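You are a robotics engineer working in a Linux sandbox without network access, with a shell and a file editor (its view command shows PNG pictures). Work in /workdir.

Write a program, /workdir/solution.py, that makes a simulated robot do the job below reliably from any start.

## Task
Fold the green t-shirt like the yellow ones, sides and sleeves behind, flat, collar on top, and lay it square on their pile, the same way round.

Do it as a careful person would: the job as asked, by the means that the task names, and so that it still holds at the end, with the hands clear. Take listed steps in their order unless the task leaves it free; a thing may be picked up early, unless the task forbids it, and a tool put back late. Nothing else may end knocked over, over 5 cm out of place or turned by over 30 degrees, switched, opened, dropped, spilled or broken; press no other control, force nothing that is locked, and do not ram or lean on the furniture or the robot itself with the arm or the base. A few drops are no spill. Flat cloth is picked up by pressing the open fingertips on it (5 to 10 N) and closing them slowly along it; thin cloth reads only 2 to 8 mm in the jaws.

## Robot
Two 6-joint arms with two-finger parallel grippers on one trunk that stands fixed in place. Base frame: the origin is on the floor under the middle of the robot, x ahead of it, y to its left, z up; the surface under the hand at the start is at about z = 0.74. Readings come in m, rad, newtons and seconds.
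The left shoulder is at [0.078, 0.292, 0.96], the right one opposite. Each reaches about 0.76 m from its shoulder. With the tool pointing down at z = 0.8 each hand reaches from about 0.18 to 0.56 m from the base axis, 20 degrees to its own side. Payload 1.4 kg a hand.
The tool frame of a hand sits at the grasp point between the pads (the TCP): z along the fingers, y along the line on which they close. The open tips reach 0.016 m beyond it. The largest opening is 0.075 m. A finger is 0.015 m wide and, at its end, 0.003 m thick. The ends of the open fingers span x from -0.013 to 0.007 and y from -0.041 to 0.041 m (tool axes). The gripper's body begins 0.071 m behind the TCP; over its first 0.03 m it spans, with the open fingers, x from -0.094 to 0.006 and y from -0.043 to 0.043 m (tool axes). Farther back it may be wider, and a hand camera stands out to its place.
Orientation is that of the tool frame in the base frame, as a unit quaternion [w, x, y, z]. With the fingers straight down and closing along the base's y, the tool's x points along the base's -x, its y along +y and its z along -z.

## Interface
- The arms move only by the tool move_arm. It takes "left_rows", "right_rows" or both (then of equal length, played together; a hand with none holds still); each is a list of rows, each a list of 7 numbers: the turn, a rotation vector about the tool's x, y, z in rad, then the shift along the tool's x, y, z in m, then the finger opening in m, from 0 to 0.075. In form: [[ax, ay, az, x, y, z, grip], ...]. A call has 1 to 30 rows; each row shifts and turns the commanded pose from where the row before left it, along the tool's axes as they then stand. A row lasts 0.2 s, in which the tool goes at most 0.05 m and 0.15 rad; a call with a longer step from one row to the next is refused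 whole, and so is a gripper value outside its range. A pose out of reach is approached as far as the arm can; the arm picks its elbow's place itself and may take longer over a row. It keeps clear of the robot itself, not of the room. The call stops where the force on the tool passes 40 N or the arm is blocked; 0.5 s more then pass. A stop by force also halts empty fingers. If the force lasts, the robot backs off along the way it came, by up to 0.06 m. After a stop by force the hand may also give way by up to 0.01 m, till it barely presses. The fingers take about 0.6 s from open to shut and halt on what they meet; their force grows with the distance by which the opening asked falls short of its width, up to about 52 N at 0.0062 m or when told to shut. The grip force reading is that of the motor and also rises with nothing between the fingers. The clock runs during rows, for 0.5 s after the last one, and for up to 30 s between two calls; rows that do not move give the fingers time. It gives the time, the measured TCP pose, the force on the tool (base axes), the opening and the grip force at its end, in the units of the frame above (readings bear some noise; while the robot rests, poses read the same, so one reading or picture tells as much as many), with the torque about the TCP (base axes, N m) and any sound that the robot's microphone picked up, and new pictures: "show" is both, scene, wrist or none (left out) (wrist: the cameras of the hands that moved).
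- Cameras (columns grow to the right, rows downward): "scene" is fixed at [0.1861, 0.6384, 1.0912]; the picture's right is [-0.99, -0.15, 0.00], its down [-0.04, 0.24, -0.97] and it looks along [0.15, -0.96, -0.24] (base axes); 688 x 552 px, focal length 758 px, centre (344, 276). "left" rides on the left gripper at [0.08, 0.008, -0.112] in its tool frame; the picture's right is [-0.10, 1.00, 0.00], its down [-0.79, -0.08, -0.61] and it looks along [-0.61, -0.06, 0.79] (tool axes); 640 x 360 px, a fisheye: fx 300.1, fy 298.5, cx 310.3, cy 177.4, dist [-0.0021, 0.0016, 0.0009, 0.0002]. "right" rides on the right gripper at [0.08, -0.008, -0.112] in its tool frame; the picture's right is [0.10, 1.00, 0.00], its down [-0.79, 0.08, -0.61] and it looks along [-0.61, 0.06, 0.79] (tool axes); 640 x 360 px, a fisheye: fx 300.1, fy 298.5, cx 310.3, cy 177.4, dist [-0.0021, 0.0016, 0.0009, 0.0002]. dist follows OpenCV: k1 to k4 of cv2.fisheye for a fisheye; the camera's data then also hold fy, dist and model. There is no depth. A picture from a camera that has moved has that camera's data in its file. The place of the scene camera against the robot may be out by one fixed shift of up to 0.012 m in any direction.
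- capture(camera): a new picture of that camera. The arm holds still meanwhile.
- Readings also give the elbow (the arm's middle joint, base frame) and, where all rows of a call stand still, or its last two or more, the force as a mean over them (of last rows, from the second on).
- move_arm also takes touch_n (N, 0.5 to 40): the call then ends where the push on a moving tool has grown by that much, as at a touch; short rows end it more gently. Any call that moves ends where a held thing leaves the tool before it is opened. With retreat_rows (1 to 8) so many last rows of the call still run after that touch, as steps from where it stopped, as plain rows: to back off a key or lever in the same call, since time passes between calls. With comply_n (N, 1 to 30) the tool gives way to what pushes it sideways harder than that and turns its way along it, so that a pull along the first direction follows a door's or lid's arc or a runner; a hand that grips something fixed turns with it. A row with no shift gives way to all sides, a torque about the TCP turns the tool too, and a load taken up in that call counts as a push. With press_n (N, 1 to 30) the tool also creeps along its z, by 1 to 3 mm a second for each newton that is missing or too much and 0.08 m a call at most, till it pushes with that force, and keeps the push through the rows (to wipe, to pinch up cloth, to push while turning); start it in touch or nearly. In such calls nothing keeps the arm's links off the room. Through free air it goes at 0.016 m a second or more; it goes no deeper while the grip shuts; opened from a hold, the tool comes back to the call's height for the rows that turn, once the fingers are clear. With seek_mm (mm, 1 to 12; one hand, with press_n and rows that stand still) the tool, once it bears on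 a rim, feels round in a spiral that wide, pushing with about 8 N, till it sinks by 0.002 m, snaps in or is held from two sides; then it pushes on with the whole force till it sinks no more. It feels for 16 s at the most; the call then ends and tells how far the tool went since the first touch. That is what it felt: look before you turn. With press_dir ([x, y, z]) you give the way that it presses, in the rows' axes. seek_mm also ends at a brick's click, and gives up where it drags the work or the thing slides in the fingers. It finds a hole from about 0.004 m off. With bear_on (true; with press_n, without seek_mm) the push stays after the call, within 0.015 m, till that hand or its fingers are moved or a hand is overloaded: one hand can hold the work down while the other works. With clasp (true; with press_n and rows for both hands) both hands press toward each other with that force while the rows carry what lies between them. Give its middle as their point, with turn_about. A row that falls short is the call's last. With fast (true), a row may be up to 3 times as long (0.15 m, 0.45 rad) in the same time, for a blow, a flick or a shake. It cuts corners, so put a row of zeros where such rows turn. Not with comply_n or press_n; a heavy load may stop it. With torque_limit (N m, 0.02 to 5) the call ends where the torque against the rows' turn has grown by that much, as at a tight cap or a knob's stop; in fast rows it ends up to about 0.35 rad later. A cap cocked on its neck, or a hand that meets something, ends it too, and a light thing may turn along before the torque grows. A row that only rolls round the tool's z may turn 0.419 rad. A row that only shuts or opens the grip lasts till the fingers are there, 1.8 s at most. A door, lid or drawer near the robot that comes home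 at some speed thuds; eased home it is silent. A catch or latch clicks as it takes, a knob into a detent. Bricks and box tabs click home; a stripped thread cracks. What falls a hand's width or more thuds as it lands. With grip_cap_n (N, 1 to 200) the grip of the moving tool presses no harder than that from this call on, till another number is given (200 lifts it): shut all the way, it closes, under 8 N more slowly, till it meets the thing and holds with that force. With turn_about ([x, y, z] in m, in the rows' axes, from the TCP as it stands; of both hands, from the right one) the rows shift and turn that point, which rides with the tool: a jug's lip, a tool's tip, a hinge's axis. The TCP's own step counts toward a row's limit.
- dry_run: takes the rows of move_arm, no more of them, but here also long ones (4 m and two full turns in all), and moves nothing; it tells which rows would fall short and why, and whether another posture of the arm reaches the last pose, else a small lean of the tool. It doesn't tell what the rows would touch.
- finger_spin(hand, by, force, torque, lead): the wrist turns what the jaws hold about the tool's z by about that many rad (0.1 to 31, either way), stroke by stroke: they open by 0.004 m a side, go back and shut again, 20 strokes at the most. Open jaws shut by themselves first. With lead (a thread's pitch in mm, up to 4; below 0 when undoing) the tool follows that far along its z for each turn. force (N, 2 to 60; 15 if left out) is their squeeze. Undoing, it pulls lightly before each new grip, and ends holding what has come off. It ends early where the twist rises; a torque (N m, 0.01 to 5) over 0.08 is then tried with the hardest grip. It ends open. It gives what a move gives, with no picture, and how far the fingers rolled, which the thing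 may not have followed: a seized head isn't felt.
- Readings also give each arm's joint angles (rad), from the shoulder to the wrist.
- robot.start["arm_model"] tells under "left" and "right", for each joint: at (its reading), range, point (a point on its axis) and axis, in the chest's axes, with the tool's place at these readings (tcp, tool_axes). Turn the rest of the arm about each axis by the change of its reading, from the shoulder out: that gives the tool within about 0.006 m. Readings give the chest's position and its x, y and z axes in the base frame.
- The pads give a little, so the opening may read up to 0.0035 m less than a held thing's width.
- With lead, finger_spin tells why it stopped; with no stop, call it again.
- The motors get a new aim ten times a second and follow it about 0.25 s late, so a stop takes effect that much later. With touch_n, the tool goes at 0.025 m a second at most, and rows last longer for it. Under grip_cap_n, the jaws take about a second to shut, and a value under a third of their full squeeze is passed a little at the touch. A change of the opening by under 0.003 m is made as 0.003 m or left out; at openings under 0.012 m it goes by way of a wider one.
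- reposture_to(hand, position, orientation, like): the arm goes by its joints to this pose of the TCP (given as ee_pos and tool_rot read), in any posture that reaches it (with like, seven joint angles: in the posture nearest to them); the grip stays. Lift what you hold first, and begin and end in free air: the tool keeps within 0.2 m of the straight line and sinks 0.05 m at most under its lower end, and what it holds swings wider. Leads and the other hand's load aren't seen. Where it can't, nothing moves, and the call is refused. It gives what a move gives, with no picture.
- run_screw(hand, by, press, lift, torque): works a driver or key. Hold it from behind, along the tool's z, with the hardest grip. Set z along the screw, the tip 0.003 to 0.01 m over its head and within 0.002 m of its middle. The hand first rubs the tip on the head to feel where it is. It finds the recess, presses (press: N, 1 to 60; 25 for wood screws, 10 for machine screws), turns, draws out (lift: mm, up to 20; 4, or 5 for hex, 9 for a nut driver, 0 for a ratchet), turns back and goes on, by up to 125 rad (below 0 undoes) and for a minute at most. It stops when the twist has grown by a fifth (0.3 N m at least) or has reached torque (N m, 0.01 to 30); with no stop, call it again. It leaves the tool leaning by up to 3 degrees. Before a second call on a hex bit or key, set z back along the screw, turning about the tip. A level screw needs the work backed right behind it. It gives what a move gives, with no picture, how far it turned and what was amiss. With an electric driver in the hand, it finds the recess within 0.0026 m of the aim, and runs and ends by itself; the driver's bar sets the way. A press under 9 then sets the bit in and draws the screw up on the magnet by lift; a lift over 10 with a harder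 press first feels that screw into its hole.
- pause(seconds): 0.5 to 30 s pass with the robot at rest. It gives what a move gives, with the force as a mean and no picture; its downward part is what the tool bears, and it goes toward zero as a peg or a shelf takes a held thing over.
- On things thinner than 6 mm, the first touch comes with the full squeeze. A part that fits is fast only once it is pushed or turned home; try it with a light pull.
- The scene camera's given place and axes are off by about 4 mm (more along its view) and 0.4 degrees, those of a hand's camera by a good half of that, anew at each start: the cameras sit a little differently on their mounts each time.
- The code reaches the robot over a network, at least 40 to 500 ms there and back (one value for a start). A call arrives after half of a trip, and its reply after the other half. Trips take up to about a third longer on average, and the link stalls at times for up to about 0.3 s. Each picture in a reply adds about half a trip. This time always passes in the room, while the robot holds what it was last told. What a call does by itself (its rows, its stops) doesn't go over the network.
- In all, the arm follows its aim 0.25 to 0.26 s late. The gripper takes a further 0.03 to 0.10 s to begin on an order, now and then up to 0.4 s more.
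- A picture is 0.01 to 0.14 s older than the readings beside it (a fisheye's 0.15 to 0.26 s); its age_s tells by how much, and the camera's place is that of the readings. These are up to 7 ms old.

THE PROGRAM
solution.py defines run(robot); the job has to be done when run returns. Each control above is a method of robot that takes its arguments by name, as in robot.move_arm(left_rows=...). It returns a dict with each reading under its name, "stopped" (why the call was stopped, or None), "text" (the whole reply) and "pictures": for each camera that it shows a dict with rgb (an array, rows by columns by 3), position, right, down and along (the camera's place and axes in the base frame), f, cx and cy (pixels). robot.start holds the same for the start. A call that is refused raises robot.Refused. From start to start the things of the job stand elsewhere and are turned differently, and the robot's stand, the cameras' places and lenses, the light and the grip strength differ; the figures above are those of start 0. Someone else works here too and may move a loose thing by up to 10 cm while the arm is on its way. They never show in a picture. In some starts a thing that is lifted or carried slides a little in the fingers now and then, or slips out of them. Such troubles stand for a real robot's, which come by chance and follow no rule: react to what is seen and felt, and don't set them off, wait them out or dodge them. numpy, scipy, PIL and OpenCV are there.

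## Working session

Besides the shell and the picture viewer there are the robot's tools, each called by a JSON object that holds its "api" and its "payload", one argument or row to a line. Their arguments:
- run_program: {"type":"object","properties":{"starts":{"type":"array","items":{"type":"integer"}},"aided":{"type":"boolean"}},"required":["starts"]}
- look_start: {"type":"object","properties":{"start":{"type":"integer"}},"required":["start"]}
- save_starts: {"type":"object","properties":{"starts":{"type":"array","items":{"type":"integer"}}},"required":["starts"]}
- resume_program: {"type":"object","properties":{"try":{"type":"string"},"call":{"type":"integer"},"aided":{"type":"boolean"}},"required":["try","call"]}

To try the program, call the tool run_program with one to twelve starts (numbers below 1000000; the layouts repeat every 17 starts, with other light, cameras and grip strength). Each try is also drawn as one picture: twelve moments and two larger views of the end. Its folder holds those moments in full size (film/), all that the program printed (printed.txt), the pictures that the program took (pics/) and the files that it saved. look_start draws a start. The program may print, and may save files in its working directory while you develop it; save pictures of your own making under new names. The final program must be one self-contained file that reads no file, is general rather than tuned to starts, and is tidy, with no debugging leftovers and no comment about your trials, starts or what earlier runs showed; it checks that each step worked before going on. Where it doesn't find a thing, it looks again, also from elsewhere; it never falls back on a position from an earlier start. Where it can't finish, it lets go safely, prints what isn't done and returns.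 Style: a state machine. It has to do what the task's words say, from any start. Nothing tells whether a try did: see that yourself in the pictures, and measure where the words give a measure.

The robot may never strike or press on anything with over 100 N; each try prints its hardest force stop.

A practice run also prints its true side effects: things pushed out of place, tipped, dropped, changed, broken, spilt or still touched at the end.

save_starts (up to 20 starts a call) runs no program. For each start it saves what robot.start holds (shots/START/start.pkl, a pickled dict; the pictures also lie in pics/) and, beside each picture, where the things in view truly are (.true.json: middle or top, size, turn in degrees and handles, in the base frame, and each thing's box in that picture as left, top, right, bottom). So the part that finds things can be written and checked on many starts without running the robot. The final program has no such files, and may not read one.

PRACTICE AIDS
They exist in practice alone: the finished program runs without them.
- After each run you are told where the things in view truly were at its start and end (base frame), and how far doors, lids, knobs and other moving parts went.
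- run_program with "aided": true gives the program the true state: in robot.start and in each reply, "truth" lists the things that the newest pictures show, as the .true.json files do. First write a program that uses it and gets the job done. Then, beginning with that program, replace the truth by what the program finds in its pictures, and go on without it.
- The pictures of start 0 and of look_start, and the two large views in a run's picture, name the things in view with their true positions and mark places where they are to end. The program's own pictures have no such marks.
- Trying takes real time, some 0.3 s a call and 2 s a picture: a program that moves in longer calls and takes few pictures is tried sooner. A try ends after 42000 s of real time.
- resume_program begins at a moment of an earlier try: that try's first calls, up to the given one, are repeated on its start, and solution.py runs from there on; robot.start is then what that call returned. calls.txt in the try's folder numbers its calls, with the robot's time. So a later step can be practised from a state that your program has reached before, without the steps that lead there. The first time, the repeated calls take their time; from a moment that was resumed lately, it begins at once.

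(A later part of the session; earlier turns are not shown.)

```bash
cd /workdir; cat src/a_motion.py
```

```text
"""Fold the green t-shirt and lay it on the pile of yellow ones."""
import cv2
import numpy as np
from scipy.optimize import least_squares
from scipy.spatial.transform import Rotation

HANDS = ("left", "right")
SIDE = {"left": 1, "right": -1}
OTHER = {"left": "right", "right": "left"}
TABLE = 0.740
UP = np.array([0.0, 0.0, 1.0])


class Failed(Exception):
    """A step did not work."""


# ------------------------------------------------------------------ poses
# A pose is (x, y, z, heading, tilt, lean): the place of the fingertips and three angles in degrees.
# At zero angles the fingers point down and close along y. The heading turns them about the vertical,
# the tilt points them along the line on which they close, and the lean points them across that line.

DOWN = np.diag([-1.0, 1.0, -1.0])
TIP = np.array([-0.003, 0.0, 0.016])


def turn(vector):
    return Rotation.from_rotvec(vector).as_matrix()


def turn_vector(matrix):
    return Rotation.from_matrix(matrix).as_rotvec()


def to_frames(poses):
    """TCP places and tool axes of poses."""
    poses = np.atleast_2d(poses)
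    axes = Rotation.from_euler("ZXY", poses[:, 3:6] * [1, 1, -1], degrees=True).as_matrix() @ DOWN
    return poses[:, :3] - axes @ TIP, axes


def to_pose(place, axes):
    angles = Rotation.from_matrix(axes @ DOWN).as_euler("ZXY", degrees=True) * [1, 1, -1]
    return np.r_[place + axes @ TIP, angles]


def blend(knots, count):
    """count evenly spread samples of the polyline through knots."""
    knots = np.asarray(knots, float)
    at = np.linspace(0, len(knots) - 1, count)
    return np.maximum(0, 1 - abs(at[:, None] - np.arange(len(knots)))) @ knots


def wrapped(degrees):
    return (degrees + 180) % 360 - 180


def bearing(vector):
    return np.degrees(np.arctan2(vector[1], vector[0]))


def raised(pose, by):
    return np.asarray(pose, float) + [0, 0, by, 0, 0, 0]


# ------------------------------------------------------------------ arms

# Balls that cover the hand (x, y, z, radius in the tool frame): fingers, body, wrist, camera.
HAND_BALLS = np.array([
    [-.005, 0, 0, .016], [-.015, 0, -.035, .028], [-.070, 0, -.050, .028],
    [-.014, -.022, -.071, .024], [-.014, .022, -.071, .024], [-.074, -.022, -.071, .024], [-.074, .022, -.071, .024],
    [-.044, 0, -.095, .036], [-.044, 0, -.135, .032], [-.044, 0, -.175, .036],
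    [.020, 0, -.112, .008], [.050, 0, -.112, .008], [.083, 0, -.110, .020]])
RADII = np.r_[HAND_BALLS[:, 3], 0.036, 0.044, [0.038] * 6, 0.047, [0.04] * 4, 0.07]
# The hand's outermost corners, without and with its fingertips.
HAND_CORNERS = np.array([[x, side * y, z] for side in (-1, 1) for x, y, z in [
    (.006, .043, -.071), (-.094, .043, -.071), (-.094, .025, -.04), (.09, .005, -.1), (.095, .005, -.12)]])
ALL_CORNERS = np.vstack([HAND_CORNERS, [[x, y, .016] for x in (-.013, .007) for y in (-.016, .016)]])
BEAM = np.array([0.184, 0.876])     # front and top of the room kept round the beam that carries the arms


class Arm:
    """Kinematics of one arm, the error of its readings, and what it was last told."""

    USED = [0, 1, 3, 4, 5, 6]

    def __init__(self, model, chest):
        self.zero = np.array(model["at"])[self.USED]
        self.limits = np.array(model["range"])[self.USED]
        self.points = np.array(model["point"])[self.USED] + chest
        axes = np.array(model["axis"])[self.USED]
        self.axes = axes / np.linalg.norm(axes, axis=1, keepdims=True)
        self.tcp = np.array(model["tcp"]) + chest
        self.tool = Rotation.from_matrix(np.array(model["tool_axes"]).T).as_matrix()
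        (place,), (tool,), (joints,) = self.forward(np.array([[0, 0, 0, 0, np.pi / 2, 0]]))
        self.side = -np.sign(self.axes[0, 2])
        self.foot = joints[0, :2]
        self.shoulder = np.array([joints[1, 0] - joints[0, 0], joints[1, 2]])
        forearm = joints[3] - joints[2]
        self.lengths = np.linalg.norm(joints[2] - joints[1]), np.linalg.norm(forearm), joints[4, 2] - joints[3, 2]
        self.kink = np.arctan2(forearm[0], forearm[2])
        self.wrist_to_tcp = tool.T @ (place - joints[3] - self.lengths[2] * UP)
        self.home_sway = 0
        self.home_sway = self.sway(np.array([[*self.foot + [0.3, 0], TABLE]]), DOWN[None])[1]
        self.error = np.zeros(3)      # by how much the three wrist joints are truly off their readings
        self.place = self.frame = self.grip = None

    def forward(self, q):
        """TCP places, tool axes and joint places at the joint angles q (one set in each row)."""
        frame, shift, joints = np.tile(np.eye(3), (len(q), 1, 1)), np.zeros((len(q), 3)), []
        for i in range(6):
            joints.append(frame @ self.points[i] + shift)
            frame = frame @ turn(np.outer(q[:, i] - self.zero[i], self.axes[i]))
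            shift = joints[-1] - frame @ self.points[i]
        return frame @ self.tcp + shift, frame @ self.tool, np.stack(joints, 1)

    def inverse(self, place, frame):
        """Joint angles, their margins to the limits (negative: out of reach), and the balls' middles."""
        upper, fore, last = self.lengths
        wrist = place - frame @ self.wrist_to_tcp
        flat = wrist[:, :2] - self.foot
        radius = np.linalg.norm(flat, axis=1)
        out = np.c_[flat / radius[:, None], 0 * radius]
        across = np.cross(UP, out)

        def ray(pitch):
            return np.sin(pitch)[:, None] * out + np.cos(pitch)[:, None] * UP

        fingers = frame[:, :, 2]
        pitch = np.arctan2((fingers * out).sum(1), fingers[:, 2]) % (2 * np.pi)
        span = np.c_[radius - last * np.sin(pitch), wrist[:, 2] - last * np.cos(pitch)] - self.shoulder
        stretch = ((span ** 2).sum(1) - upper ** 2 - fore ** 2) / (2 * upper * fore)
        bend = np.arccos(np.clip(stretch, -1, 1))
        lift = np.arctan2(*span.T) - np.arctan2(fore * np.sin(bend), upper + fore * np.cos(bend))
        motor = ray(pitch - np.pi / 2)
        roll = np.einsum("ni,nij->nj", motor, frame)
        q = np.c_[-self.side * np.arctan2(flat[:, 1], flat[:, 0]), lift, bend - self.kink,
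                  pitch - lift - bend + self.kink,
                  np.pi / 2 + self.side * np.arcsin(np.clip((fingers * across).sum(1), -1, 1)),
                  np.arctan2(-self.side * roll[:, 1], -roll[:, 0])]
        margins = np.c_[np.minimum(q - self.limits[:, 0], self.limits[:, 1] - q), 1.0 - stretch]
        shoulder = np.r_[self.foot, self.shoulder[1]] + self.shoulder[0] * out
        elbow = shoulder + upper * ray(lift)
        balls = np.concatenate([
            place[:, None] + HAND_BALLS[:, :3] @ frame.transpose(0, 2, 1),
            (wrist + 0.066 * motor)[:, None], (wrist - 0.05 * ray(pitch))[:, None],
            np.linspace(elbow + 0.06 * ray(lift + q[:, 2] - np.pi / 2), wrist - last * ray(pitch), 7, axis=1),
            np.linspace(shoulder, elbow, 5, axis=1)], axis=1)
        return q, margins, balls

    def sway(self, places, frames):
        """The turn and the shift of the TCP for a radian at each of the three wrist joints."""
        q = self.inverse(places, frames)[0]
        azimuth, pitch = -self.side * q[:, 0], q[:, 1:4].sum(1)
        c, s = np.cos(azimuth), np.sin(azimuth)
        axes = np.stack([np.c_[-s, c, 0 * c], np.c_[-np.cos(pitch) * c, -np.cos(pitch) * s, np.sin(pitch)],
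                         frames[:, :, 2]], 1)
        shifts = np.cross(axes, (frames @ self.wrist_to_tcp)[:, None])
        shifts[:, 0] -= self.lengths[2] * axes[:, 1]
        return axes, shifts - self.home_sway

    def as_read(self, poses):
        """What the readings show when the hand truly is at these poses."""
        places, frames = to_frames(poses)
        axes, shifts = self.sway(places, frames)
        return places - self.error @ shifts, turn(-self.error @ axes) @ frames

    def as_true(self, place, frame, error=None):
        """Where the hand truly is when the readings show this place and frame."""
        error = self.error if error is None else error
        (axes,), (shifts,) = self.sway(place[None], frame[None])
        return place + error @ shifts, turn(error @ axes) @ frame


class Body:
    """Plans and plays the motions of both arms."""

    def __init__(self, robot):
        self.robot = robot
        self.reply = robot.start
        chest = np.array(robot.start["chest position"])
        self.arms = {hand: Arm(robot.start["arm_model"][hand], chest) for hand in HANDS}
        self.pile = None
        for hand, arm in self.arms.items():
            arm.place, arm.frame = self.reading(hand)
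            arm.grip = 0.075

    def reading(self, hand):
        w, x, y, z = self.reply[hand + "_tool_rot"]
        return np.array(self.reply[hand + "_ee_pos"], float), Rotation.from_quat([x, y, z, w]).as_matrix()

    def pose(self, hand):
        return to_pose(*self.arms[hand].as_true(*self.reading(hand)))

    def holds(self, hand):
        return self.reply[hand + "_gripper_width"] > 0.0007 and self.reply[hand + "_grasp_force"] > 3.5

    # Planning

    def shortfalls(self, frames):
        """By how much (m) motions lack reach, or room from the robot itself, the table and the pile."""
        balls, lacks = {}, []
        for hand, arm in self.arms.items():
            _, margins, balls[hand] = arm.inverse(*frames.get(hand, (arm.place[None], arm.frame[None])))
            if hand not in frames:
                continue
            places, axes = frames[hand]
            corners = places[:, None] + ALL_CORNERS @ axes.transpose(0, 2, 1)
            bulk, beyond = corners[:, :len(HAND_CORNERS)], corners[..., ::2] - BEAM
            lacks += [0.15 * (0.13 - margins), 0.002 - beyond.max(-1), TABLE + 0.022 - bulk[..., 2]]
            if self.pile is not None:
                lacks.append(0.016 - self.pile.distance(bulk))
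        apart = np.linalg.norm(balls["left"][:, :, None] - balls["right"][:, None], axis=-1)
        lacks.append((0.034 + RADII[:, None] + RADII - apart).max(2))
        return np.maximum(0, np.concatenate([lack.ravel() for lack in lacks]))

    def plan(self, wishes, leeway):
        """Bend the angles of the wished paths as little as makes them possible.

        leeway gives, for knots along a path, the degrees of heading, tilt and lean that are cheap to give.
        Returns the paths and their cost, which is infinite where they are still not possible."""
        hands = list(wishes)
        count = len(wishes[hands[0]])
        leeway = np.array(leeway, float)

        def paths(x):
            knots = x.reshape(len(hands), -1, 3) * leeway
            return {hand: wishes[hand] + np.c_[np.zeros((count, 3)), blend(knot, count)]
                    for hand, knot in zip(hands, knots)}

        def lacks(x):
            return self.shortfalls({hand: self.arms[hand].as_read(path) for hand, path in paths(x).items()})

        def residuals(x):
            changes = np.diff(x.reshape(len(hands), -1, 3) * leeway, axis=1) / 20
            return np.r_[x, changes.ravel(), lacks(x) / 0.002]

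        fit = least_squares(residuals, np.zeros(len(hands) * leeway.size), max_nfev=25, ftol=1e-2)
        return paths(fit.x), 2 * fit.cost if lacks(fit.x).max() < 0.008 else np.inf

    def best_plan(self, choices, leeway):
        """The cheapest plan among several wishes; a cheap one is taken at once."""
        best, least = None, 45
        for wishes in choices:
            paths, cost = self.plan(wishes, leeway)
            if cost < least:
                best, least = paths, cost
            if least < 5:
                break
        if best is None:
            raise Failed("the arms cannot make the move")
        return best

    # Moving

    def call(self, rows, **options):
        """Play rows. Returns whether they all ran."""
        self.reply = self.robot.move_arm(**{hand + "_rows": rows[hand] for hand in rows}, **options)
        whole = not self.reply["stopped"] and not any("out of reach" in key for key in self.reply)
        for hand in rows:
            arm, (place, frame) = self.arms[hand], self.reading(hand)
            if not whole:
                arm.place, arm.frame = place, frame
            elif "press_n" in options:
                push = frame @ options["press_dir"]
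                arm.place = arm.place + push * ((place - arm.place) @ push + 0.004)
        return whole

    def play(self, frames, grip=None, step=0.03, **options):
        """Move through frames, given as the readings would show them, in rows no longer than step."""
        most_turn = 0.28 if options.get("fast") else 0.13
        ways, effort = {}, 0
        for hand, (places, axes) in frames.items():
            arm = self.arms[hand]
            places, axes = np.vstack([arm.place, places]), np.concatenate([arm.frame[None], axes])
            turns = turn_vector(axes[:-1].transpose(0, 2, 1) @ axes[1:])
            ways[hand] = places, axes, turns
            effort = np.maximum(effort, np.maximum(np.linalg.norm(np.diff(places, axis=0), axis=1) / step,
                                                   np.linalg.norm(turns, axis=1) / most_turn))
        total = np.r_[0, np.cumsum(effort + 1e-6)]
        at = np.interp(np.linspace(0, total[-1], int(total[-1]) + 2)[1:], total, np.arange(len(total)))
        for part in np.array_split(at, (len(at) + 29) // 30):
            rows = {hand: [] for hand in ways}
            for hand, (places, axes, turns) in ways.items():
                arm = self.arms[hand]
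                arm.grip = arm.grip if grip is None else grip
                for t in part:
                    i = min(int(t), len(turns) - 1)
                    place, frame = places[i] + (t - i) * (places[i + 1] - places[i]), axes[i] @ turn((t - i) * turns[i])
                    rows[hand].append(np.r_[turn_vector(arm.frame.T @ frame), (place - arm.place) @ arm.frame,
                                            arm.grip].tolist())
                    arm.place, arm.frame = place, frame
            if not self.call(rows, **options):
                return False
        return True

    def follow(self, paths, **options):
        return self.play({hand: self.arms[hand].as_read(path) for hand, path in paths.items()}, **options)

    def travel(self, goals, grip=None):
        """Go through free air to the goal poses, on ways that keep clear of everything."""
        hands, count = list(goals), 19
        ends, floors = [], []
        for hand in hands:
            arm = self.arms[hand]
            ends.append([arm.inverse(arm.place[None], arm.frame[None])[0][0], arm.inverse(*arm.as_read(goals[hand]))[0][0]])
            first, last = arm.place + arm.frame @ TIP, goals[hand][:3]
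            ramp = np.linspace(0, 0.8, count) * np.linalg.norm((last - first)[:2])
            floors.append(np.minimum(np.minimum(first[2] + ramp, last[2] + ramp[::-1]) - 0.008, TABLE + 0.085))
        straight = np.array([blend(pair, 4) for pair in ends])

        def frames(x):
            knots = straight + np.pad(x.reshape(len(hands), 2, 6), [(0, 0), (1, 1), (0, 0)])
            return {hand: self.arms[hand].forward(blend(knot, count))[:2] for hand, knot in zip(hands, knots)}

        def lacks(x):
            way = frames(x)
            low = [floor - (places + axes @ TIP)[:, 2] for floor, (places, axes) in zip(floors, way.values())]
            return np.r_[self.shortfalls(way), np.maximum(0, np.ravel(low))]

        x = np.zeros(12 * len(hands))
        if lacks(x).max() > 0.004:
            x = least_squares(lambda x: np.r_[x / 0.2, lacks(x) / 0.002], x, max_nfev=20, ftol=1e-2, x_scale=0.2).x
        if lacks(x).max() > 0.025 or not self.play(frames(x), grip, step=0.06, fast=True):
            return False
        for hand in hands:
            arm, (place, frame) = self.arms[hand], self.reading(hand)
            arm.place = (arm.place + place) / 2
            arm.frame = arm.frame @ turn(turn_vector(arm.frame.T @ frame) / 2)
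        return True

    def still(self, hands, grips, **options):
        """Rows that only work the fingers."""
        for hand in hands:
            self.arms[hand].grip = grips[-1]
        return self.call({hand: [[0.0] * 6 + [float(grip)] for grip in grips] for hand in hands}, **options)
```

```bash
cd /workdir; cat src/b_camera.py
```

```text
# ------------------------------------------------------------------ pictures

# Half the outline of the spread shirt: (along the shirt from its hem, across from its middle).
HALF_SHIRT = np.array([[0, .1505], [.2305, .150], [.217, .188], [.298, .2365], [.306, .2305], [.3485, .1523],
                       [.3854, .064], [.396, .05], [.3845, .027]])
SHIRT = np.vstack([HALF_SHIRT * [1, -1], [[.382, 0]], HALF_SHIRT[::-1]])
CLOTH = TABLE + 0.002
# The same for a folded shirt of the pile, from its middle.
HALF_FOLDED = np.array([[-.097, .02], [-.093, .055], [-.082, .08], [.06, .086], [.074, .075], [.08, .06], [.091, .047]])
FOLDED = np.vstack([HALF_FOLDED * [1, -1], [[.085, 0]], HALF_FOLDED[::-1]])


class Spot:
    """A place and heading (degrees) on the table, with axes u ahead and v to the left."""

    def __init__(self, x, y, heading):
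        self.origin, self.heading = np.array([x, y], float), float(heading)
        self.axes = turn([0, 0, np.radians(heading)])[:2, :2]

    def world(self, points):
        return self.origin + np.asarray(points) @ self.axes.T

    def local(self, points):
        return (np.asarray(points)[..., :2] - self.origin) @ self.axes

    def moved(self, u, v, heading=0):
        return Spot(*self.world([u, v]), self.heading + heading)

    def pose(self, u, v, height, heading=0, tilt=0, lean=0):
        return np.r_[self.world([u, v]), TABLE + height, self.heading + heading, tilt, lean]


class Pile(Spot):
    """The pile of folded shirts, with u toward the collar."""

    length, width, height = 0.199, 0.18, 0.041

    def distance(self, points):
        beyond = np.concatenate([abs(self.local(points)) - [self.length / 2, self.width / 2],
                                 points[..., 2:] - TABLE - self.height], -1)
        return np.linalg.norm(np.maximum(beyond, 0), axis=-1) + np.minimum(beyond.max(-1), 0)


PILE_TOP = TABLE + Pile.height
PILE_RIM = PILE_TOP - 0.01


def outside(points, polygon):
    """Signed distances of points from an anticlockwise polygon."""
    sides = np.roll(polygon, -1, 0) - polygon
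    offsets = points[:, None] - polygon
    offsets = offsets - np.clip((offsets * sides).sum(-1) / (sides ** 2).sum(-1), 0, 1)[..., None] * sides
    nearest = (offsets ** 2).sum(-1).argmin(1)
    offsets, sides = offsets[np.arange(len(points)), nearest], sides[nearest]
    return np.linalg.norm(offsets, axis=1) * np.sign(offsets[:, 0] * sides[:, 1] - offsets[:, 1] * sides[:, 0])


def balanced(rgb, clear):
    """The smoothed picture with the camera's colour cast taken out, as judged by the light grey table."""
    rgb = cv2.GaussianBlur(rgb.astype(np.float32), (0, 0), 0.9)
    colours = rgb[clear]
    table = np.median(colours[colours[:, 2] >= np.percentile(colours[:, 2], 75)], axis=0) + 1
    return rgb * np.clip(table[1] / table * [1.05, 1, 0.91], 0.87, 1.13).astype(np.float32)


def cleaned(mask):
    return cv2.morphologyEx(mask.astype(np.uint8), cv2.MORPH_OPEN, np.ones((3, 3), np.uint8))


def grown(mask, pixels, border=0):
    return cv2.dilate(mask.astype(np.uint8), np.ones((2 * pixels + 1,) * 2, np.uint8), borderValue=border) > 0


def touching(mask, other):
    """The patches of mask that reach into other."""
    _, labels = cv2.connectedComponents(mask.astype(np.uint8))
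    return mask & np.isin(labels, labels[mask & other])


def blobs(score, low, high):
    """The patches where score is over low and on average over high."""
    _, labels = cv2.connectedComponents(cleaned(score > low))
    sizes = np.bincount(labels.ravel())
    return ((sizes > 150) & (np.bincount(labels.ravel(), score.ravel()) > high * sizes))[labels] & (labels > 0)


def rim(mask, hue, clear):
    """The clear pixels on the rim of mask, each moved to where the hue has half faded."""
    contours, _ = cv2.findContours(mask.astype(np.uint8), cv2.RETR_EXTERNAL, cv2.CHAIN_APPROX_NONE)
    pixels = np.vstack([np.zeros((0, 2), int)] + [contour[::3, 0] for contour in contours])
    pixels = pixels[clear[pixels[:, 1], pixels[:, 0]]]
    if not len(pixels):
        return pixels.astype(float)
    slope = np.stack(np.gradient(cv2.GaussianBlur(mask.astype(np.float32), (0, 0), 2))[::-1], -1)
    outward = -slope[pixels[:, 1], pixels[:, 0]]
    outward /= np.linalg.norm(outward, axis=1, keepdims=True) + 1e-9
    steps = np.arange(-4, 4.01, 0.25)
    line = (pixels[:, None] + outward[:, None] * steps[:, None]).astype(np.float32)
    profile = cv2.remap(hue, line[..., 0], line[..., 1], cv2.INTER_LINEAR)
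    inside = (profile > (profile[:, :1] + profile[:, -1:]) / 2).sum(1)
    return pixels + outward * (steps[0] + 0.25 * inside - 0.125)[:, None]


class View:
    """A picture of a hand's camera."""

    FINGER = np.array([[.007, 0, .016], [.007, .003, .016], [-.06, 0, -.06], [.006, .031, -.058], [.006, .02, -.1]])

    def __init__(self, body, hand, picture):
        self.hand, self.arm, self.picture = hand, body.arms[hand], picture
        self.place, self.frame = body.reading(hand)
        axes = Rotation.from_matrix(np.array([picture["right"], picture["down"], picture["along"]]).T).as_matrix()
        self.mount = (picture["position"] - self.place) @ self.frame, self.frame.T @ axes
        self.focus = np.array([picture["f"], picture.get("fy", picture["f"])])
        self.centre = np.array([picture["cx"], picture["cy"]])
        self.clear = ~grown(self.hidden(body.reply[hand + "_gripper_width"]), 5, border=1)
        red, green, blue = cv2.split(balanced(picture["rgb"], self.clear))
        self.masks = {"green": blobs(np.minimum(green - red, green - blue) / (green + 8), 0.11, 0.15),
                      "yellow": blobs((np.minimum(red, green) - blue) / (green + 8), 0.3, 0.41)}
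        covered = grown(self.masks["green"], 5)
        rims = {"green": rim(self.masks["green"], 2 * green - red - blue, self.clear),
                "yellow": rim(self.masks["yellow"], green - blue, self.clear & ~covered),
                "under green": rim(touching(self.masks["yellow"], covered), green - blue, self.clear & ~covered)}
        self.rims = {name: self.rays(pixels) for name, pixels in rims.items()}
        self.bright = red > 0.45 * np.percentile(red, 95)

    def hidden(self, opening):
        """The pixels that show the hand itself or lie outside the lens."""
        rows, columns = self.picture["rgb"].shape[:2]
        mask = cv2.circle(np.ones((rows, columns), np.uint8), self.centre.astype(int).tolist(), int(1.04 * self.focus[0]), 0, -1)
        mask[int(0.73 * rows):] = 1
        place, frame = self.arm.as_true(self.place, self.frame)
        for side in (1, -1):
            corners = self.pixels(place + ((self.FINGER + [0, opening / 2, 0]) * [1, side, 1]) @ frame.T)
            cv2.fillConvexPoly(mask, cv2.convexHull(corners.astype(np.int32)), 1)
        return mask

    def bend(self, angle):
        return np.polyval([*self.picture["dist"][::-1], 1], angle ** 2)

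    def rays(self, pixels):
        flat = (pixels - self.centre) / self.focus
        radius = np.linalg.norm(flat, axis=1) + 1e-9
        angle = radius / self.bend(radius / self.bend(radius))
        return np.c_[flat * (np.sin(angle) / radius)[:, None], np.cos(angle)]

    def camera(self, error=None):
        place, frame = self.arm.as_true(self.place, self.frame, error)
        return place + frame @ self.mount[0], frame @ self.mount[1]

    def ground(self, rays, z, error=None):
        """Where rays meet the level z."""
        place, axes = self.camera(error)
        rays = rays @ axes.T
        return place + rays * ((z - place[2]) / np.minimum(rays[:, 2], -0.02))[:, None]

    def pixels(self, points):
        place, axes = self.camera()
        seen = (points - place) @ axes
        radius = np.linalg.norm(seen[..., :2], axis=-1) + 1e-9
        angle = np.arctan2(radius, seen[..., 2])
        return self.centre + self.focus * seen[..., :2] * (angle * self.bend(angle) / radius)[..., None]

    def sample(self, mask, flat, z):
        """The mask at the places flat on the level z."""
        pixels = self.pixels(np.concatenate([flat, flat[..., :1] * 0 + z], -1)).astype(np.float32)
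        return cv2.remap(mask.astype(np.uint8), pixels[..., 0], pixels[..., 1], cv2.INTER_NEAREST) > 0

    def rim_near(self, colour, z, spot, outline):
        """Every other ray to the rim of this colour near an outline that lies at spot on the level z."""
        rays = self.rims[colour][::2]
        return rays[abs(outside(spot.local(self.ground(rays, z)), outline)) < 0.06]

    def misfit(self, rays, z, spot, outline, error=None):
        """By about how many pixels rays miss an outline that lies at spot on the level z."""
        points, (place, _) = self.ground(rays, z, error), self.camera(error)
        reach = np.linalg.norm(points - place, axis=1)
        return outside(spot.local(points), outline) * self.focus[0] * np.sqrt((place[2] - z) / reach ** 3)


def search(views, colour, z, outline, headings=range(-180, 180, 6)):
    """The rough place of an outline of this colour on the table, and the share of it that is seen filled."""
    cell = 0.008
    flat = np.dstack(np.mgrid[-0.1:1.0:cell, -0.9:0.7:cell])
    votes, counts = 0, 0
    for view in views:
        mask = view.masks[colour]
        weight = np.linalg.norm(np.dstack([flat, flat[..., 0] * 0 + z]) - view.camera()[0], axis=-1) ** -3
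        yes, no = view.sample(mask, flat, z), view.sample(view.bright & ~mask, flat, z)
        votes, counts = votes + weight * yes - weight * no, counts + weight * (yes | no)
    evidence, found = (votes / (counts + 1)).astype(np.float32), []
    middle = (outline.min(0) + outline.max(0)) / 2
    half = int(np.linalg.norm(outline - middle, axis=1).max() / cell) + 1
    for heading in headings:
        corners = Spot(0, 0, heading).world(outline - middle)[:, ::-1] / cell + half
        stencil = cv2.fillPoly(np.zeros((2 * half + 1,) * 2, np.float32), [np.round(corners).astype(np.int32)], 1)
        scores = cv2.filter2D(evidence, -1, stencil / stencil.sum())
        best = np.unravel_index(scores.argmax(), scores.shape)
        found.append((Spot(*flat[best], heading).moved(*-middle), scores[best]))
    return max(found, key=lambda item: item[1])


def settle(misfits, stiffness, scales=(12, 4, 1.5)):
    """Least squares, ever less tolerant of outliers; springs of this stiffness hold the unknowns at zero."""
    def residuals(x, scale):
        misses = misfits(x) / scale
        return np.r_[scale * np.sign(misses) * np.sqrt(np.log1p(misses ** 2)), stiffness * x]

    x = np.zeros(len(stiffness))
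    for scale in scales:
        x = least_squares(residuals, x, args=[scale], max_nfev=12, ftol=1e-3).x
    return x


def find_shirt(views):
    """The spread shirt's place. Its outline also tells the errors of the wrists, which are set here."""
    rough, score = search(views, "green", CLOTH, SHIRT)
    rims = [(view, view.rim_near("green", CLOTH, rough, SHIRT)) for view in views]
    if score < 0.5 or {view.hand for view, rays in rims if len(rays) > 10} != set(HANDS):
        return None

    def unpack(x):
        return rough.moved(*x[:3] * [0.02, 0.02, 4]), dict(zip(HANDS, 0.05 * x[3:].reshape(2, 3)))

    def misfits(x):
        spot, errors = unpack(x)
        return np.concatenate([view.misfit(rays, CLOTH, spot, SHIRT, errors[view.hand]) for view, rays in rims])

    x = settle(misfits, [0] * 3 + [4] * 6)
    if np.median(abs(misfits(x))) > 3.5:
        return None
    spot, errors = unpack(x)
    for view in views:
        view.arm.error = errors[view.hand]
    return spot


def find_pile(views):
    """The pile's place. Its outline and its print, which lies toward the fold, tell where the collar is."""
    rough, score = search(views, "yellow", PILE_RIM, FOLDED)
    rims = [(view, view.rim_near("yellow", PILE_RIM, rough, FOLDED)) for view in views]
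    if score < 0.4 or sum(len(rays) for _, rays in rims) < 20:
        return None
    fits = []
    for quarter in range(4):
        def place(x):
            return rough.moved(*x[:3] * [0.01, 0.01, 4] + [0, 0, 90 * quarter])

        def misfits(x):
            outline = FOLDED * (1 + 0.03 * x[3:])
            return np.concatenate([view.misfit(rays, PILE_RIM, place(x), outline) for view, rays in rims])

        x = settle(misfits, [0, 0, 0, 1, 1], (12, 4))
        patch = place(x).world(np.dstack(np.mgrid[-.085:-.02:.004, -.035:.035:.004]))
        printed = np.mean([view.sample(view.bright & ~view.masks["yellow"], patch, PILE_TOP) for view in views])
        fits.append((np.minimum(abs(misfits(x)), 6).mean() - 10 * printed, place(x)))
    spot = min(fits, key=lambda fit: fit[0])[1]
    return Pile(*spot.origin, wrapped(spot.heading))


def follow_pile(views, pile):
    """The covered pile, moved as little as takes in all the yellow that shows beside the green."""
    points = np.vstack([view.ground(view.rims["under green"], PILE_RIM) for view in views])
    points = points[pile.distance(points) < 0.15]

    def place(x):
        return pile.moved(*x * [0.01, 0.01, 2])

    spot = place(settle(lambda x: np.maximum(outside(place(x).local(points), FOLDED) - 0.006, 0) / 0.002, [2] * 3))
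    return Pile(*spot.origin, spot.heading)


def find_pack(views, expected, z):
    """The rectangle round the folded shirt: its middle, headed about as expected, and its size."""
    cell = 0.002
    flat = expected.world(np.dstack(np.mgrid[-0.3:0.3:cell, -0.3:0.3:cell]))
    green = np.array([view.sample(view.masks["green"], flat, z) for view in views])
    other = np.array([view.sample(view.clear & ~view.masks["green"], flat, z) for view in views])
    contours = cv2.findContours(cleaned(green.any(0) & ~other.any(0)), cv2.RETR_EXTERNAL, cv2.CHAIN_APPROX_SIMPLE)[0]
    contours = [contour for contour in contours if cv2.contourArea(contour) * cell ** 2 > 0.01]
    if not contours:
        return None, None
    columns, rows = cv2.convexHull(max(contours, key=cv2.contourArea))[:, 0].T
    hull = flat[rows, columns]
    sides = (hull - np.roll(hull, 1, 0)) @ expected.axes @ [1, 1j]
    spot = expected.moved(0, 0, np.angle((sides ** 4 / abs(sides) ** 2.7).sum(), deg=True) / 4)
    local = spot.local(hull)
    return spot.moved(*(local.min(0) + local.max(0)) / 2), np.ptp(local, axis=0) + cell


def rim_points(views, z):
    return np.vstack([view.ground(view.rims["green"], z) for view in views])[:, :2]


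def onto_rim(points, spot, window=0.012, reach=0.025, share=50):
    """spot moved along its u onto the rim that runs across it within reach; None if none is seen."""
    local = spot.local(points)
    near = (abs(local) < [reach, window]).all(1)
    return spot.moved(np.percentile(local[near, 0], share), 0) if near.sum() >= 3 else None


def onto_fold(points, spot):
    """The same for the shirt's fold, whose rim is notched by the print."""
    return onto_rim(points, spot, 0.045, share=85)


def onto_shoulder(points, spot, side):
    """The same for a shoulder, and so far inward that the finger behind the rim stands within the folded side."""
    finger = spot.moved(-0.03, 0, 75 * side)
    edge = onto_rim(points, finger, 0.008, 0.04, 75)
    room = finger.local(edge.origin)[0] if edge else np.inf
    return onto_rim(points, spot.moved(0, side * min(room - 0.018, 0)), share=65)


def onto_corner(points, spot, window=0.035, reach=0.03):
    """spot moved onto the corner of the rim that points along its u; None if none is seen."""
    local = spot.local(points)
    local = local[(abs(local) < [reach, window]).all(1)]
    if len(local) < 6:
        return None
    tip = np.sort(local[:, 0])[-2]
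    return spot.moved(tip, np.median(local[local[:, 0] > tip - 0.01, 1]))


def fit_part(points, spot, outline, about, radius):
    """spot moved so that the part of the outline round the point about lies on the rim."""
    for scale in (radius / 8, 0.006, 0.003):
        pivot = spot.moved(*about)
        near = points[np.linalg.norm(points - pivot.origin, axis=1) < radius + 2 * scale]
        if len(near) < 12:
            return spot

        def place(x):
            return pivot.moved(*x * [0.01, 0.01, 5]).moved(*-np.array(about))

        spot = place(settle(lambda x: outside(place(x).local(near), outline) / scale, [0.005 / scale] * 3, [1]))
    return spot
```

```bash
cd /workdir; cat src/c_hands.py
```

```text
# ------------------------------------------------------------------ handling cloth

OPEN = 0.075
# Degrees of heading, tilt and lean that are cheap to give: none, with both fingertips on the table, in the air.
FIXED, LEVEL, LOOSE = [0.1, 0.1, 0.1], [12, 1.2, 15], [22, 17, 25]


def mirrored(pose, hand):
    """A pose given for the left hand, for either hand."""
    return np.array(pose, float) * [1, SIDE[hand], 1, SIDE[hand], SIDE[hand], 1]


PARKED = {hand: mirrored([0.46, 0.33, 0.93, 0, 0, 10], hand) for hand in HANDS}


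def arc(first, last, height, count=11):
    """A path that rises steeply from one pose and sinks steeply to another."""
    time = np.linspace(0, 1, count)
    share = 0.5 * time + 0.25 * (1 - np.cos(np.pi * time))
    path = first + np.outer(share, last - first)
    path[:, 2] += height * (1 - abs(2 * share - 1) ** 1.4) ** (1 / 1.4)
    return path


def tow_path(first, last, pile, foot, height, count=24):
    """Places, headings and heights that take a towed corner from one spot on the table to another on the pile.

    The cloth follows like a trailer, whose drawbar is the shorter the higher the corner is held."""
    reach, sharpest = 0.61, 50

    def drive(x):
        step, spots = x[0] / count, [[*first.origin, np.radians(first.heading), 0.025]]
        for i, steering in enumerate(np.radians(blend(x[1:], count))):
            east, north, heading, lift = spots[-1]
            turning = np.sin(steering) * step / (0.165 - 0.4 * lift)
            course = heading + turning / 2 + steering
            place = np.array([east + step * np.cos(course), north + step * np.sin(course), TABLE])
            lift = min(np.interp(pile.distance(place), [0.03, 0.15], [height, 0.025]),
                       pile.height + 0.028 + 1.3 * step * (count - 1 - i))
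            spots.append([*place[:2], heading + turning, lift])
        spots = np.array(spots)
        return spots[:, :2], np.degrees(spots[:, 2]), spots[:, 3]

    def residuals(x):
        places, headings, _ = drive(x)
        too_far = np.maximum(np.linalg.norm(places - foot, axis=1) - reach, 0)
        past_corner = np.maximum(((pile.local(places) - [0.11, 0.1]) * [1, -1]).min(1), 0)
        return np.r_[(places[-1] - last.origin) / 0.0005, headings[-1] - last.heading, too_far / 0.01,
                     past_corner / 0.015, x[0] / 0.2, x[1:] / 40, np.maximum(abs(x[1:]) - sharpest, 0) / 5,
                     np.diff(x[1:]) / 25]

    steering = np.clip((last.heading - first.heading) / 4, -45, 45)
    guess = np.r_[np.linalg.norm(last.origin - first.origin) * (1 + abs(steering) / 120), [steering] * 5]
    return drive(least_squares(residuals, guess, x_scale=[0.1] + [20] * 5, max_nfev=40).x)


class Hands(Body):
    """Looks, presses, pinches, carries and lets go."""

    def go(self, goals, grip=None):
        for _ in range(2):
            if self.travel(goals, grip):
                return
        idle = {hand: PARKED[hand] for hand in HANDS}
        if not (self.travel(idle, grip) and self.travel(goals, grip)):
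            raise Failed("an arm found no free way")

    def views(self, hands):
        self.call({hand: [[0.0] * 6 + [self.arms[hand].grip]] for hand in hands}, show="wrist")
        return [View(self, hand, self.reply["pictures"][hand]) for hand in hands]

    def look(self, poses, opening):
        paths, _ = self.plan({hand: np.array([pose], float) for hand, pose in poses.items()}, [[15, 10, 8]])
        self.go({hand: path[0] for hand, path in paths.items()}, opening)
        return self.views(poses)

    def here(self, hand, heading=0):
        """The hand's place as measured and its angles as told, with the heading nearest to the given one."""
        arm = self.arms[hand]
        pose = np.r_[self.pose(hand)[:3], to_pose(*arm.as_true(arm.place, arm.frame))[3:]]
        pose[3] = heading + wrapped(pose[3] - heading)
        return pose

    def rise(self, hands, by=0.04):
        wishes = {hand: np.array([self.here(hand), raised(self.here(hand), by)]) for hand in hands}
        self.follow({hand: path[1:] for hand, path in self.plan(wishes, [FIXED, [8, 8, 8]])[0].items()})

    def hover(self, paths, level, opening):
        """Go a little above the places on this level where the paths begin."""
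        wishes = {hand: np.array([np.r_[path[0, :2], level + 0.04, path[0, 3:]]]) for hand, path in paths.items()}
        self.go({hand: path[0] for hand, path in self.plan(wishes, [[3, 3, 3]])[0].items()}, opening)

    def downward(self, hands, force):
        """The options that make these hands press straight down."""
        push = -sum(self.arms[hand].frame[2] for hand in hands)
        return {"press_n": force, "press_dir": (push / np.linalg.norm(push)).tolist()}

    def press(self, poses, level, force):
        """Set the open fingertips down on cloth that is expected at this level."""
        paths = {}
        for hand, pose in poses.items():
            low = np.r_[pose[:2], level + 0.003 + 0.01 * abs(np.sin(np.radians(pose[5]))), pose[3:]]
            paths[hand] = np.array([raised(low, 0.022), low])
        if not self.follow(paths, step=0.014):
            raise Failed("a hand did not get down to the cloth")
        for rows in (5, 3, 3):
            self.call({hand: [[0.0] * 6 + [self.arms[hand].grip]] * rows for hand in paths}, **self.downward(paths, force))
            paths = [hand for hand in paths if self.reply[hand + "_wrist_force"][2] < 0.4 * force]
            if not paths:
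                break

    def slide(self, paths, force, opening):
        """Press on the spread cloth and push it along the paths."""
        self.hover(paths, CLOTH + 0.005, opening)
        for view in self.views(paths):
            if not view.sample(view.masks["green"], paths[view.hand][None, :1, :2], CLOTH).all():
                raise Failed("the cloth is not where it was")
        self.press({hand: path[0] for hand, path in paths.items()}, CLOTH, force)
        for hand, path in paths.items():
            path[:, 2] = self.pose(hand)[2] - 0.003
        self.follow({hand: path[1:] for hand, path in paths.items()}, step=0.014, **self.downward(paths, force))
        self.rise(paths)

    def pinch(self, paths, edges, opening, level=CLOTH, onto=onto_rim, tries=3):
        """Pinch the cloth's rim where the paths begin, and return the paths from where it is held.

        edges are the spots on the rim there, with u outward. A hand that misses takes a deeper bite."""
        paths = {hand: path.copy() for hand, path in paths.items()}
        edges, empty = dict(edges), list(paths)
        self.hover(paths, level, opening)
        for deeper in 0.004 * np.arange(tries):
            for view in self.views(empty):
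                hand = view.hand
                seen = onto(rim_points([view], level), edges[hand])
                if seen is None:
                    raise Failed("the cloth's edge is not where it was")
                paths[hand][:, :2] += seen.origin - edges[hand].origin
                edges[hand] = seen
            outward = {hand: np.r_[edges[hand].axes[:, 0], 0, 0, 0, 0] for hand in empty}
            self.press({hand: paths[hand][0] - deeper * outward[hand] for hand in empty}, level, 7)
            self.still(empty, [0.0])
            for hand in filter(self.holds, empty):
                paths[hand] += np.outer(np.linspace(-deeper, 2.5 * deeper, len(paths[hand])), outward[hand])
            empty = [hand for hand in empty if not self.holds(hand)]
            if not empty:
                return paths
            opening = min(opening + 0.008, OPEN)
            self.rise(empty)
            self.still(empty, [opening])
        raise Failed("the fingers got no hold of the cloth")

    def carry(self, paths, step=0.025):
        """Follow the paths with cloth in the hands. Returns whether it arrived in all of them."""
        return self.follow({hand: path[1:] for hand, path in paths.items()}, step=step) and all(map(self.holds, paths))

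    def catch_up(self, hand, goal):
        """Make up for the way by which the soft arm has fallen short of its goal."""
        short = goal[:3] - self.pose(hand)[:3]
        if np.linalg.norm(short) > 0.004:
            self.follow({hand: np.array([goal + np.r_[short, 0, 0, 0]])})

    def release(self, wipes, opening=0.02):
        """Open the fingers a little and draw them off by the wipes, which lays the pinched rim down flat."""
        self.still(wipes, [opening])
        wishes = {}
        for hand, wipe in wipes.items():
            clear = self.here(hand) + np.r_[wipe, 0, 0, 0]
            wishes[hand] = np.array([self.here(hand), clear, raised(clear, 0.03)])
        paths, _ = self.plan(wishes, [FIXED, [15, 15, 15], LOOSE])
        if not self.follow({hand: path[1:] for hand, path in paths.items()}, step=0.025):
            for hand in wipes:
                self.rise([hand])

    def let_go(self):
        """Open both hands gently and lift those that are down at the cloth."""
        for hand in HANDS:
            if self.arms[hand].grip < 0.02:
                self.still([hand], [0.025])
            if self.pose(hand)[2] < TABLE + 0.08:
                self.rise([hand], 0.06)
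```

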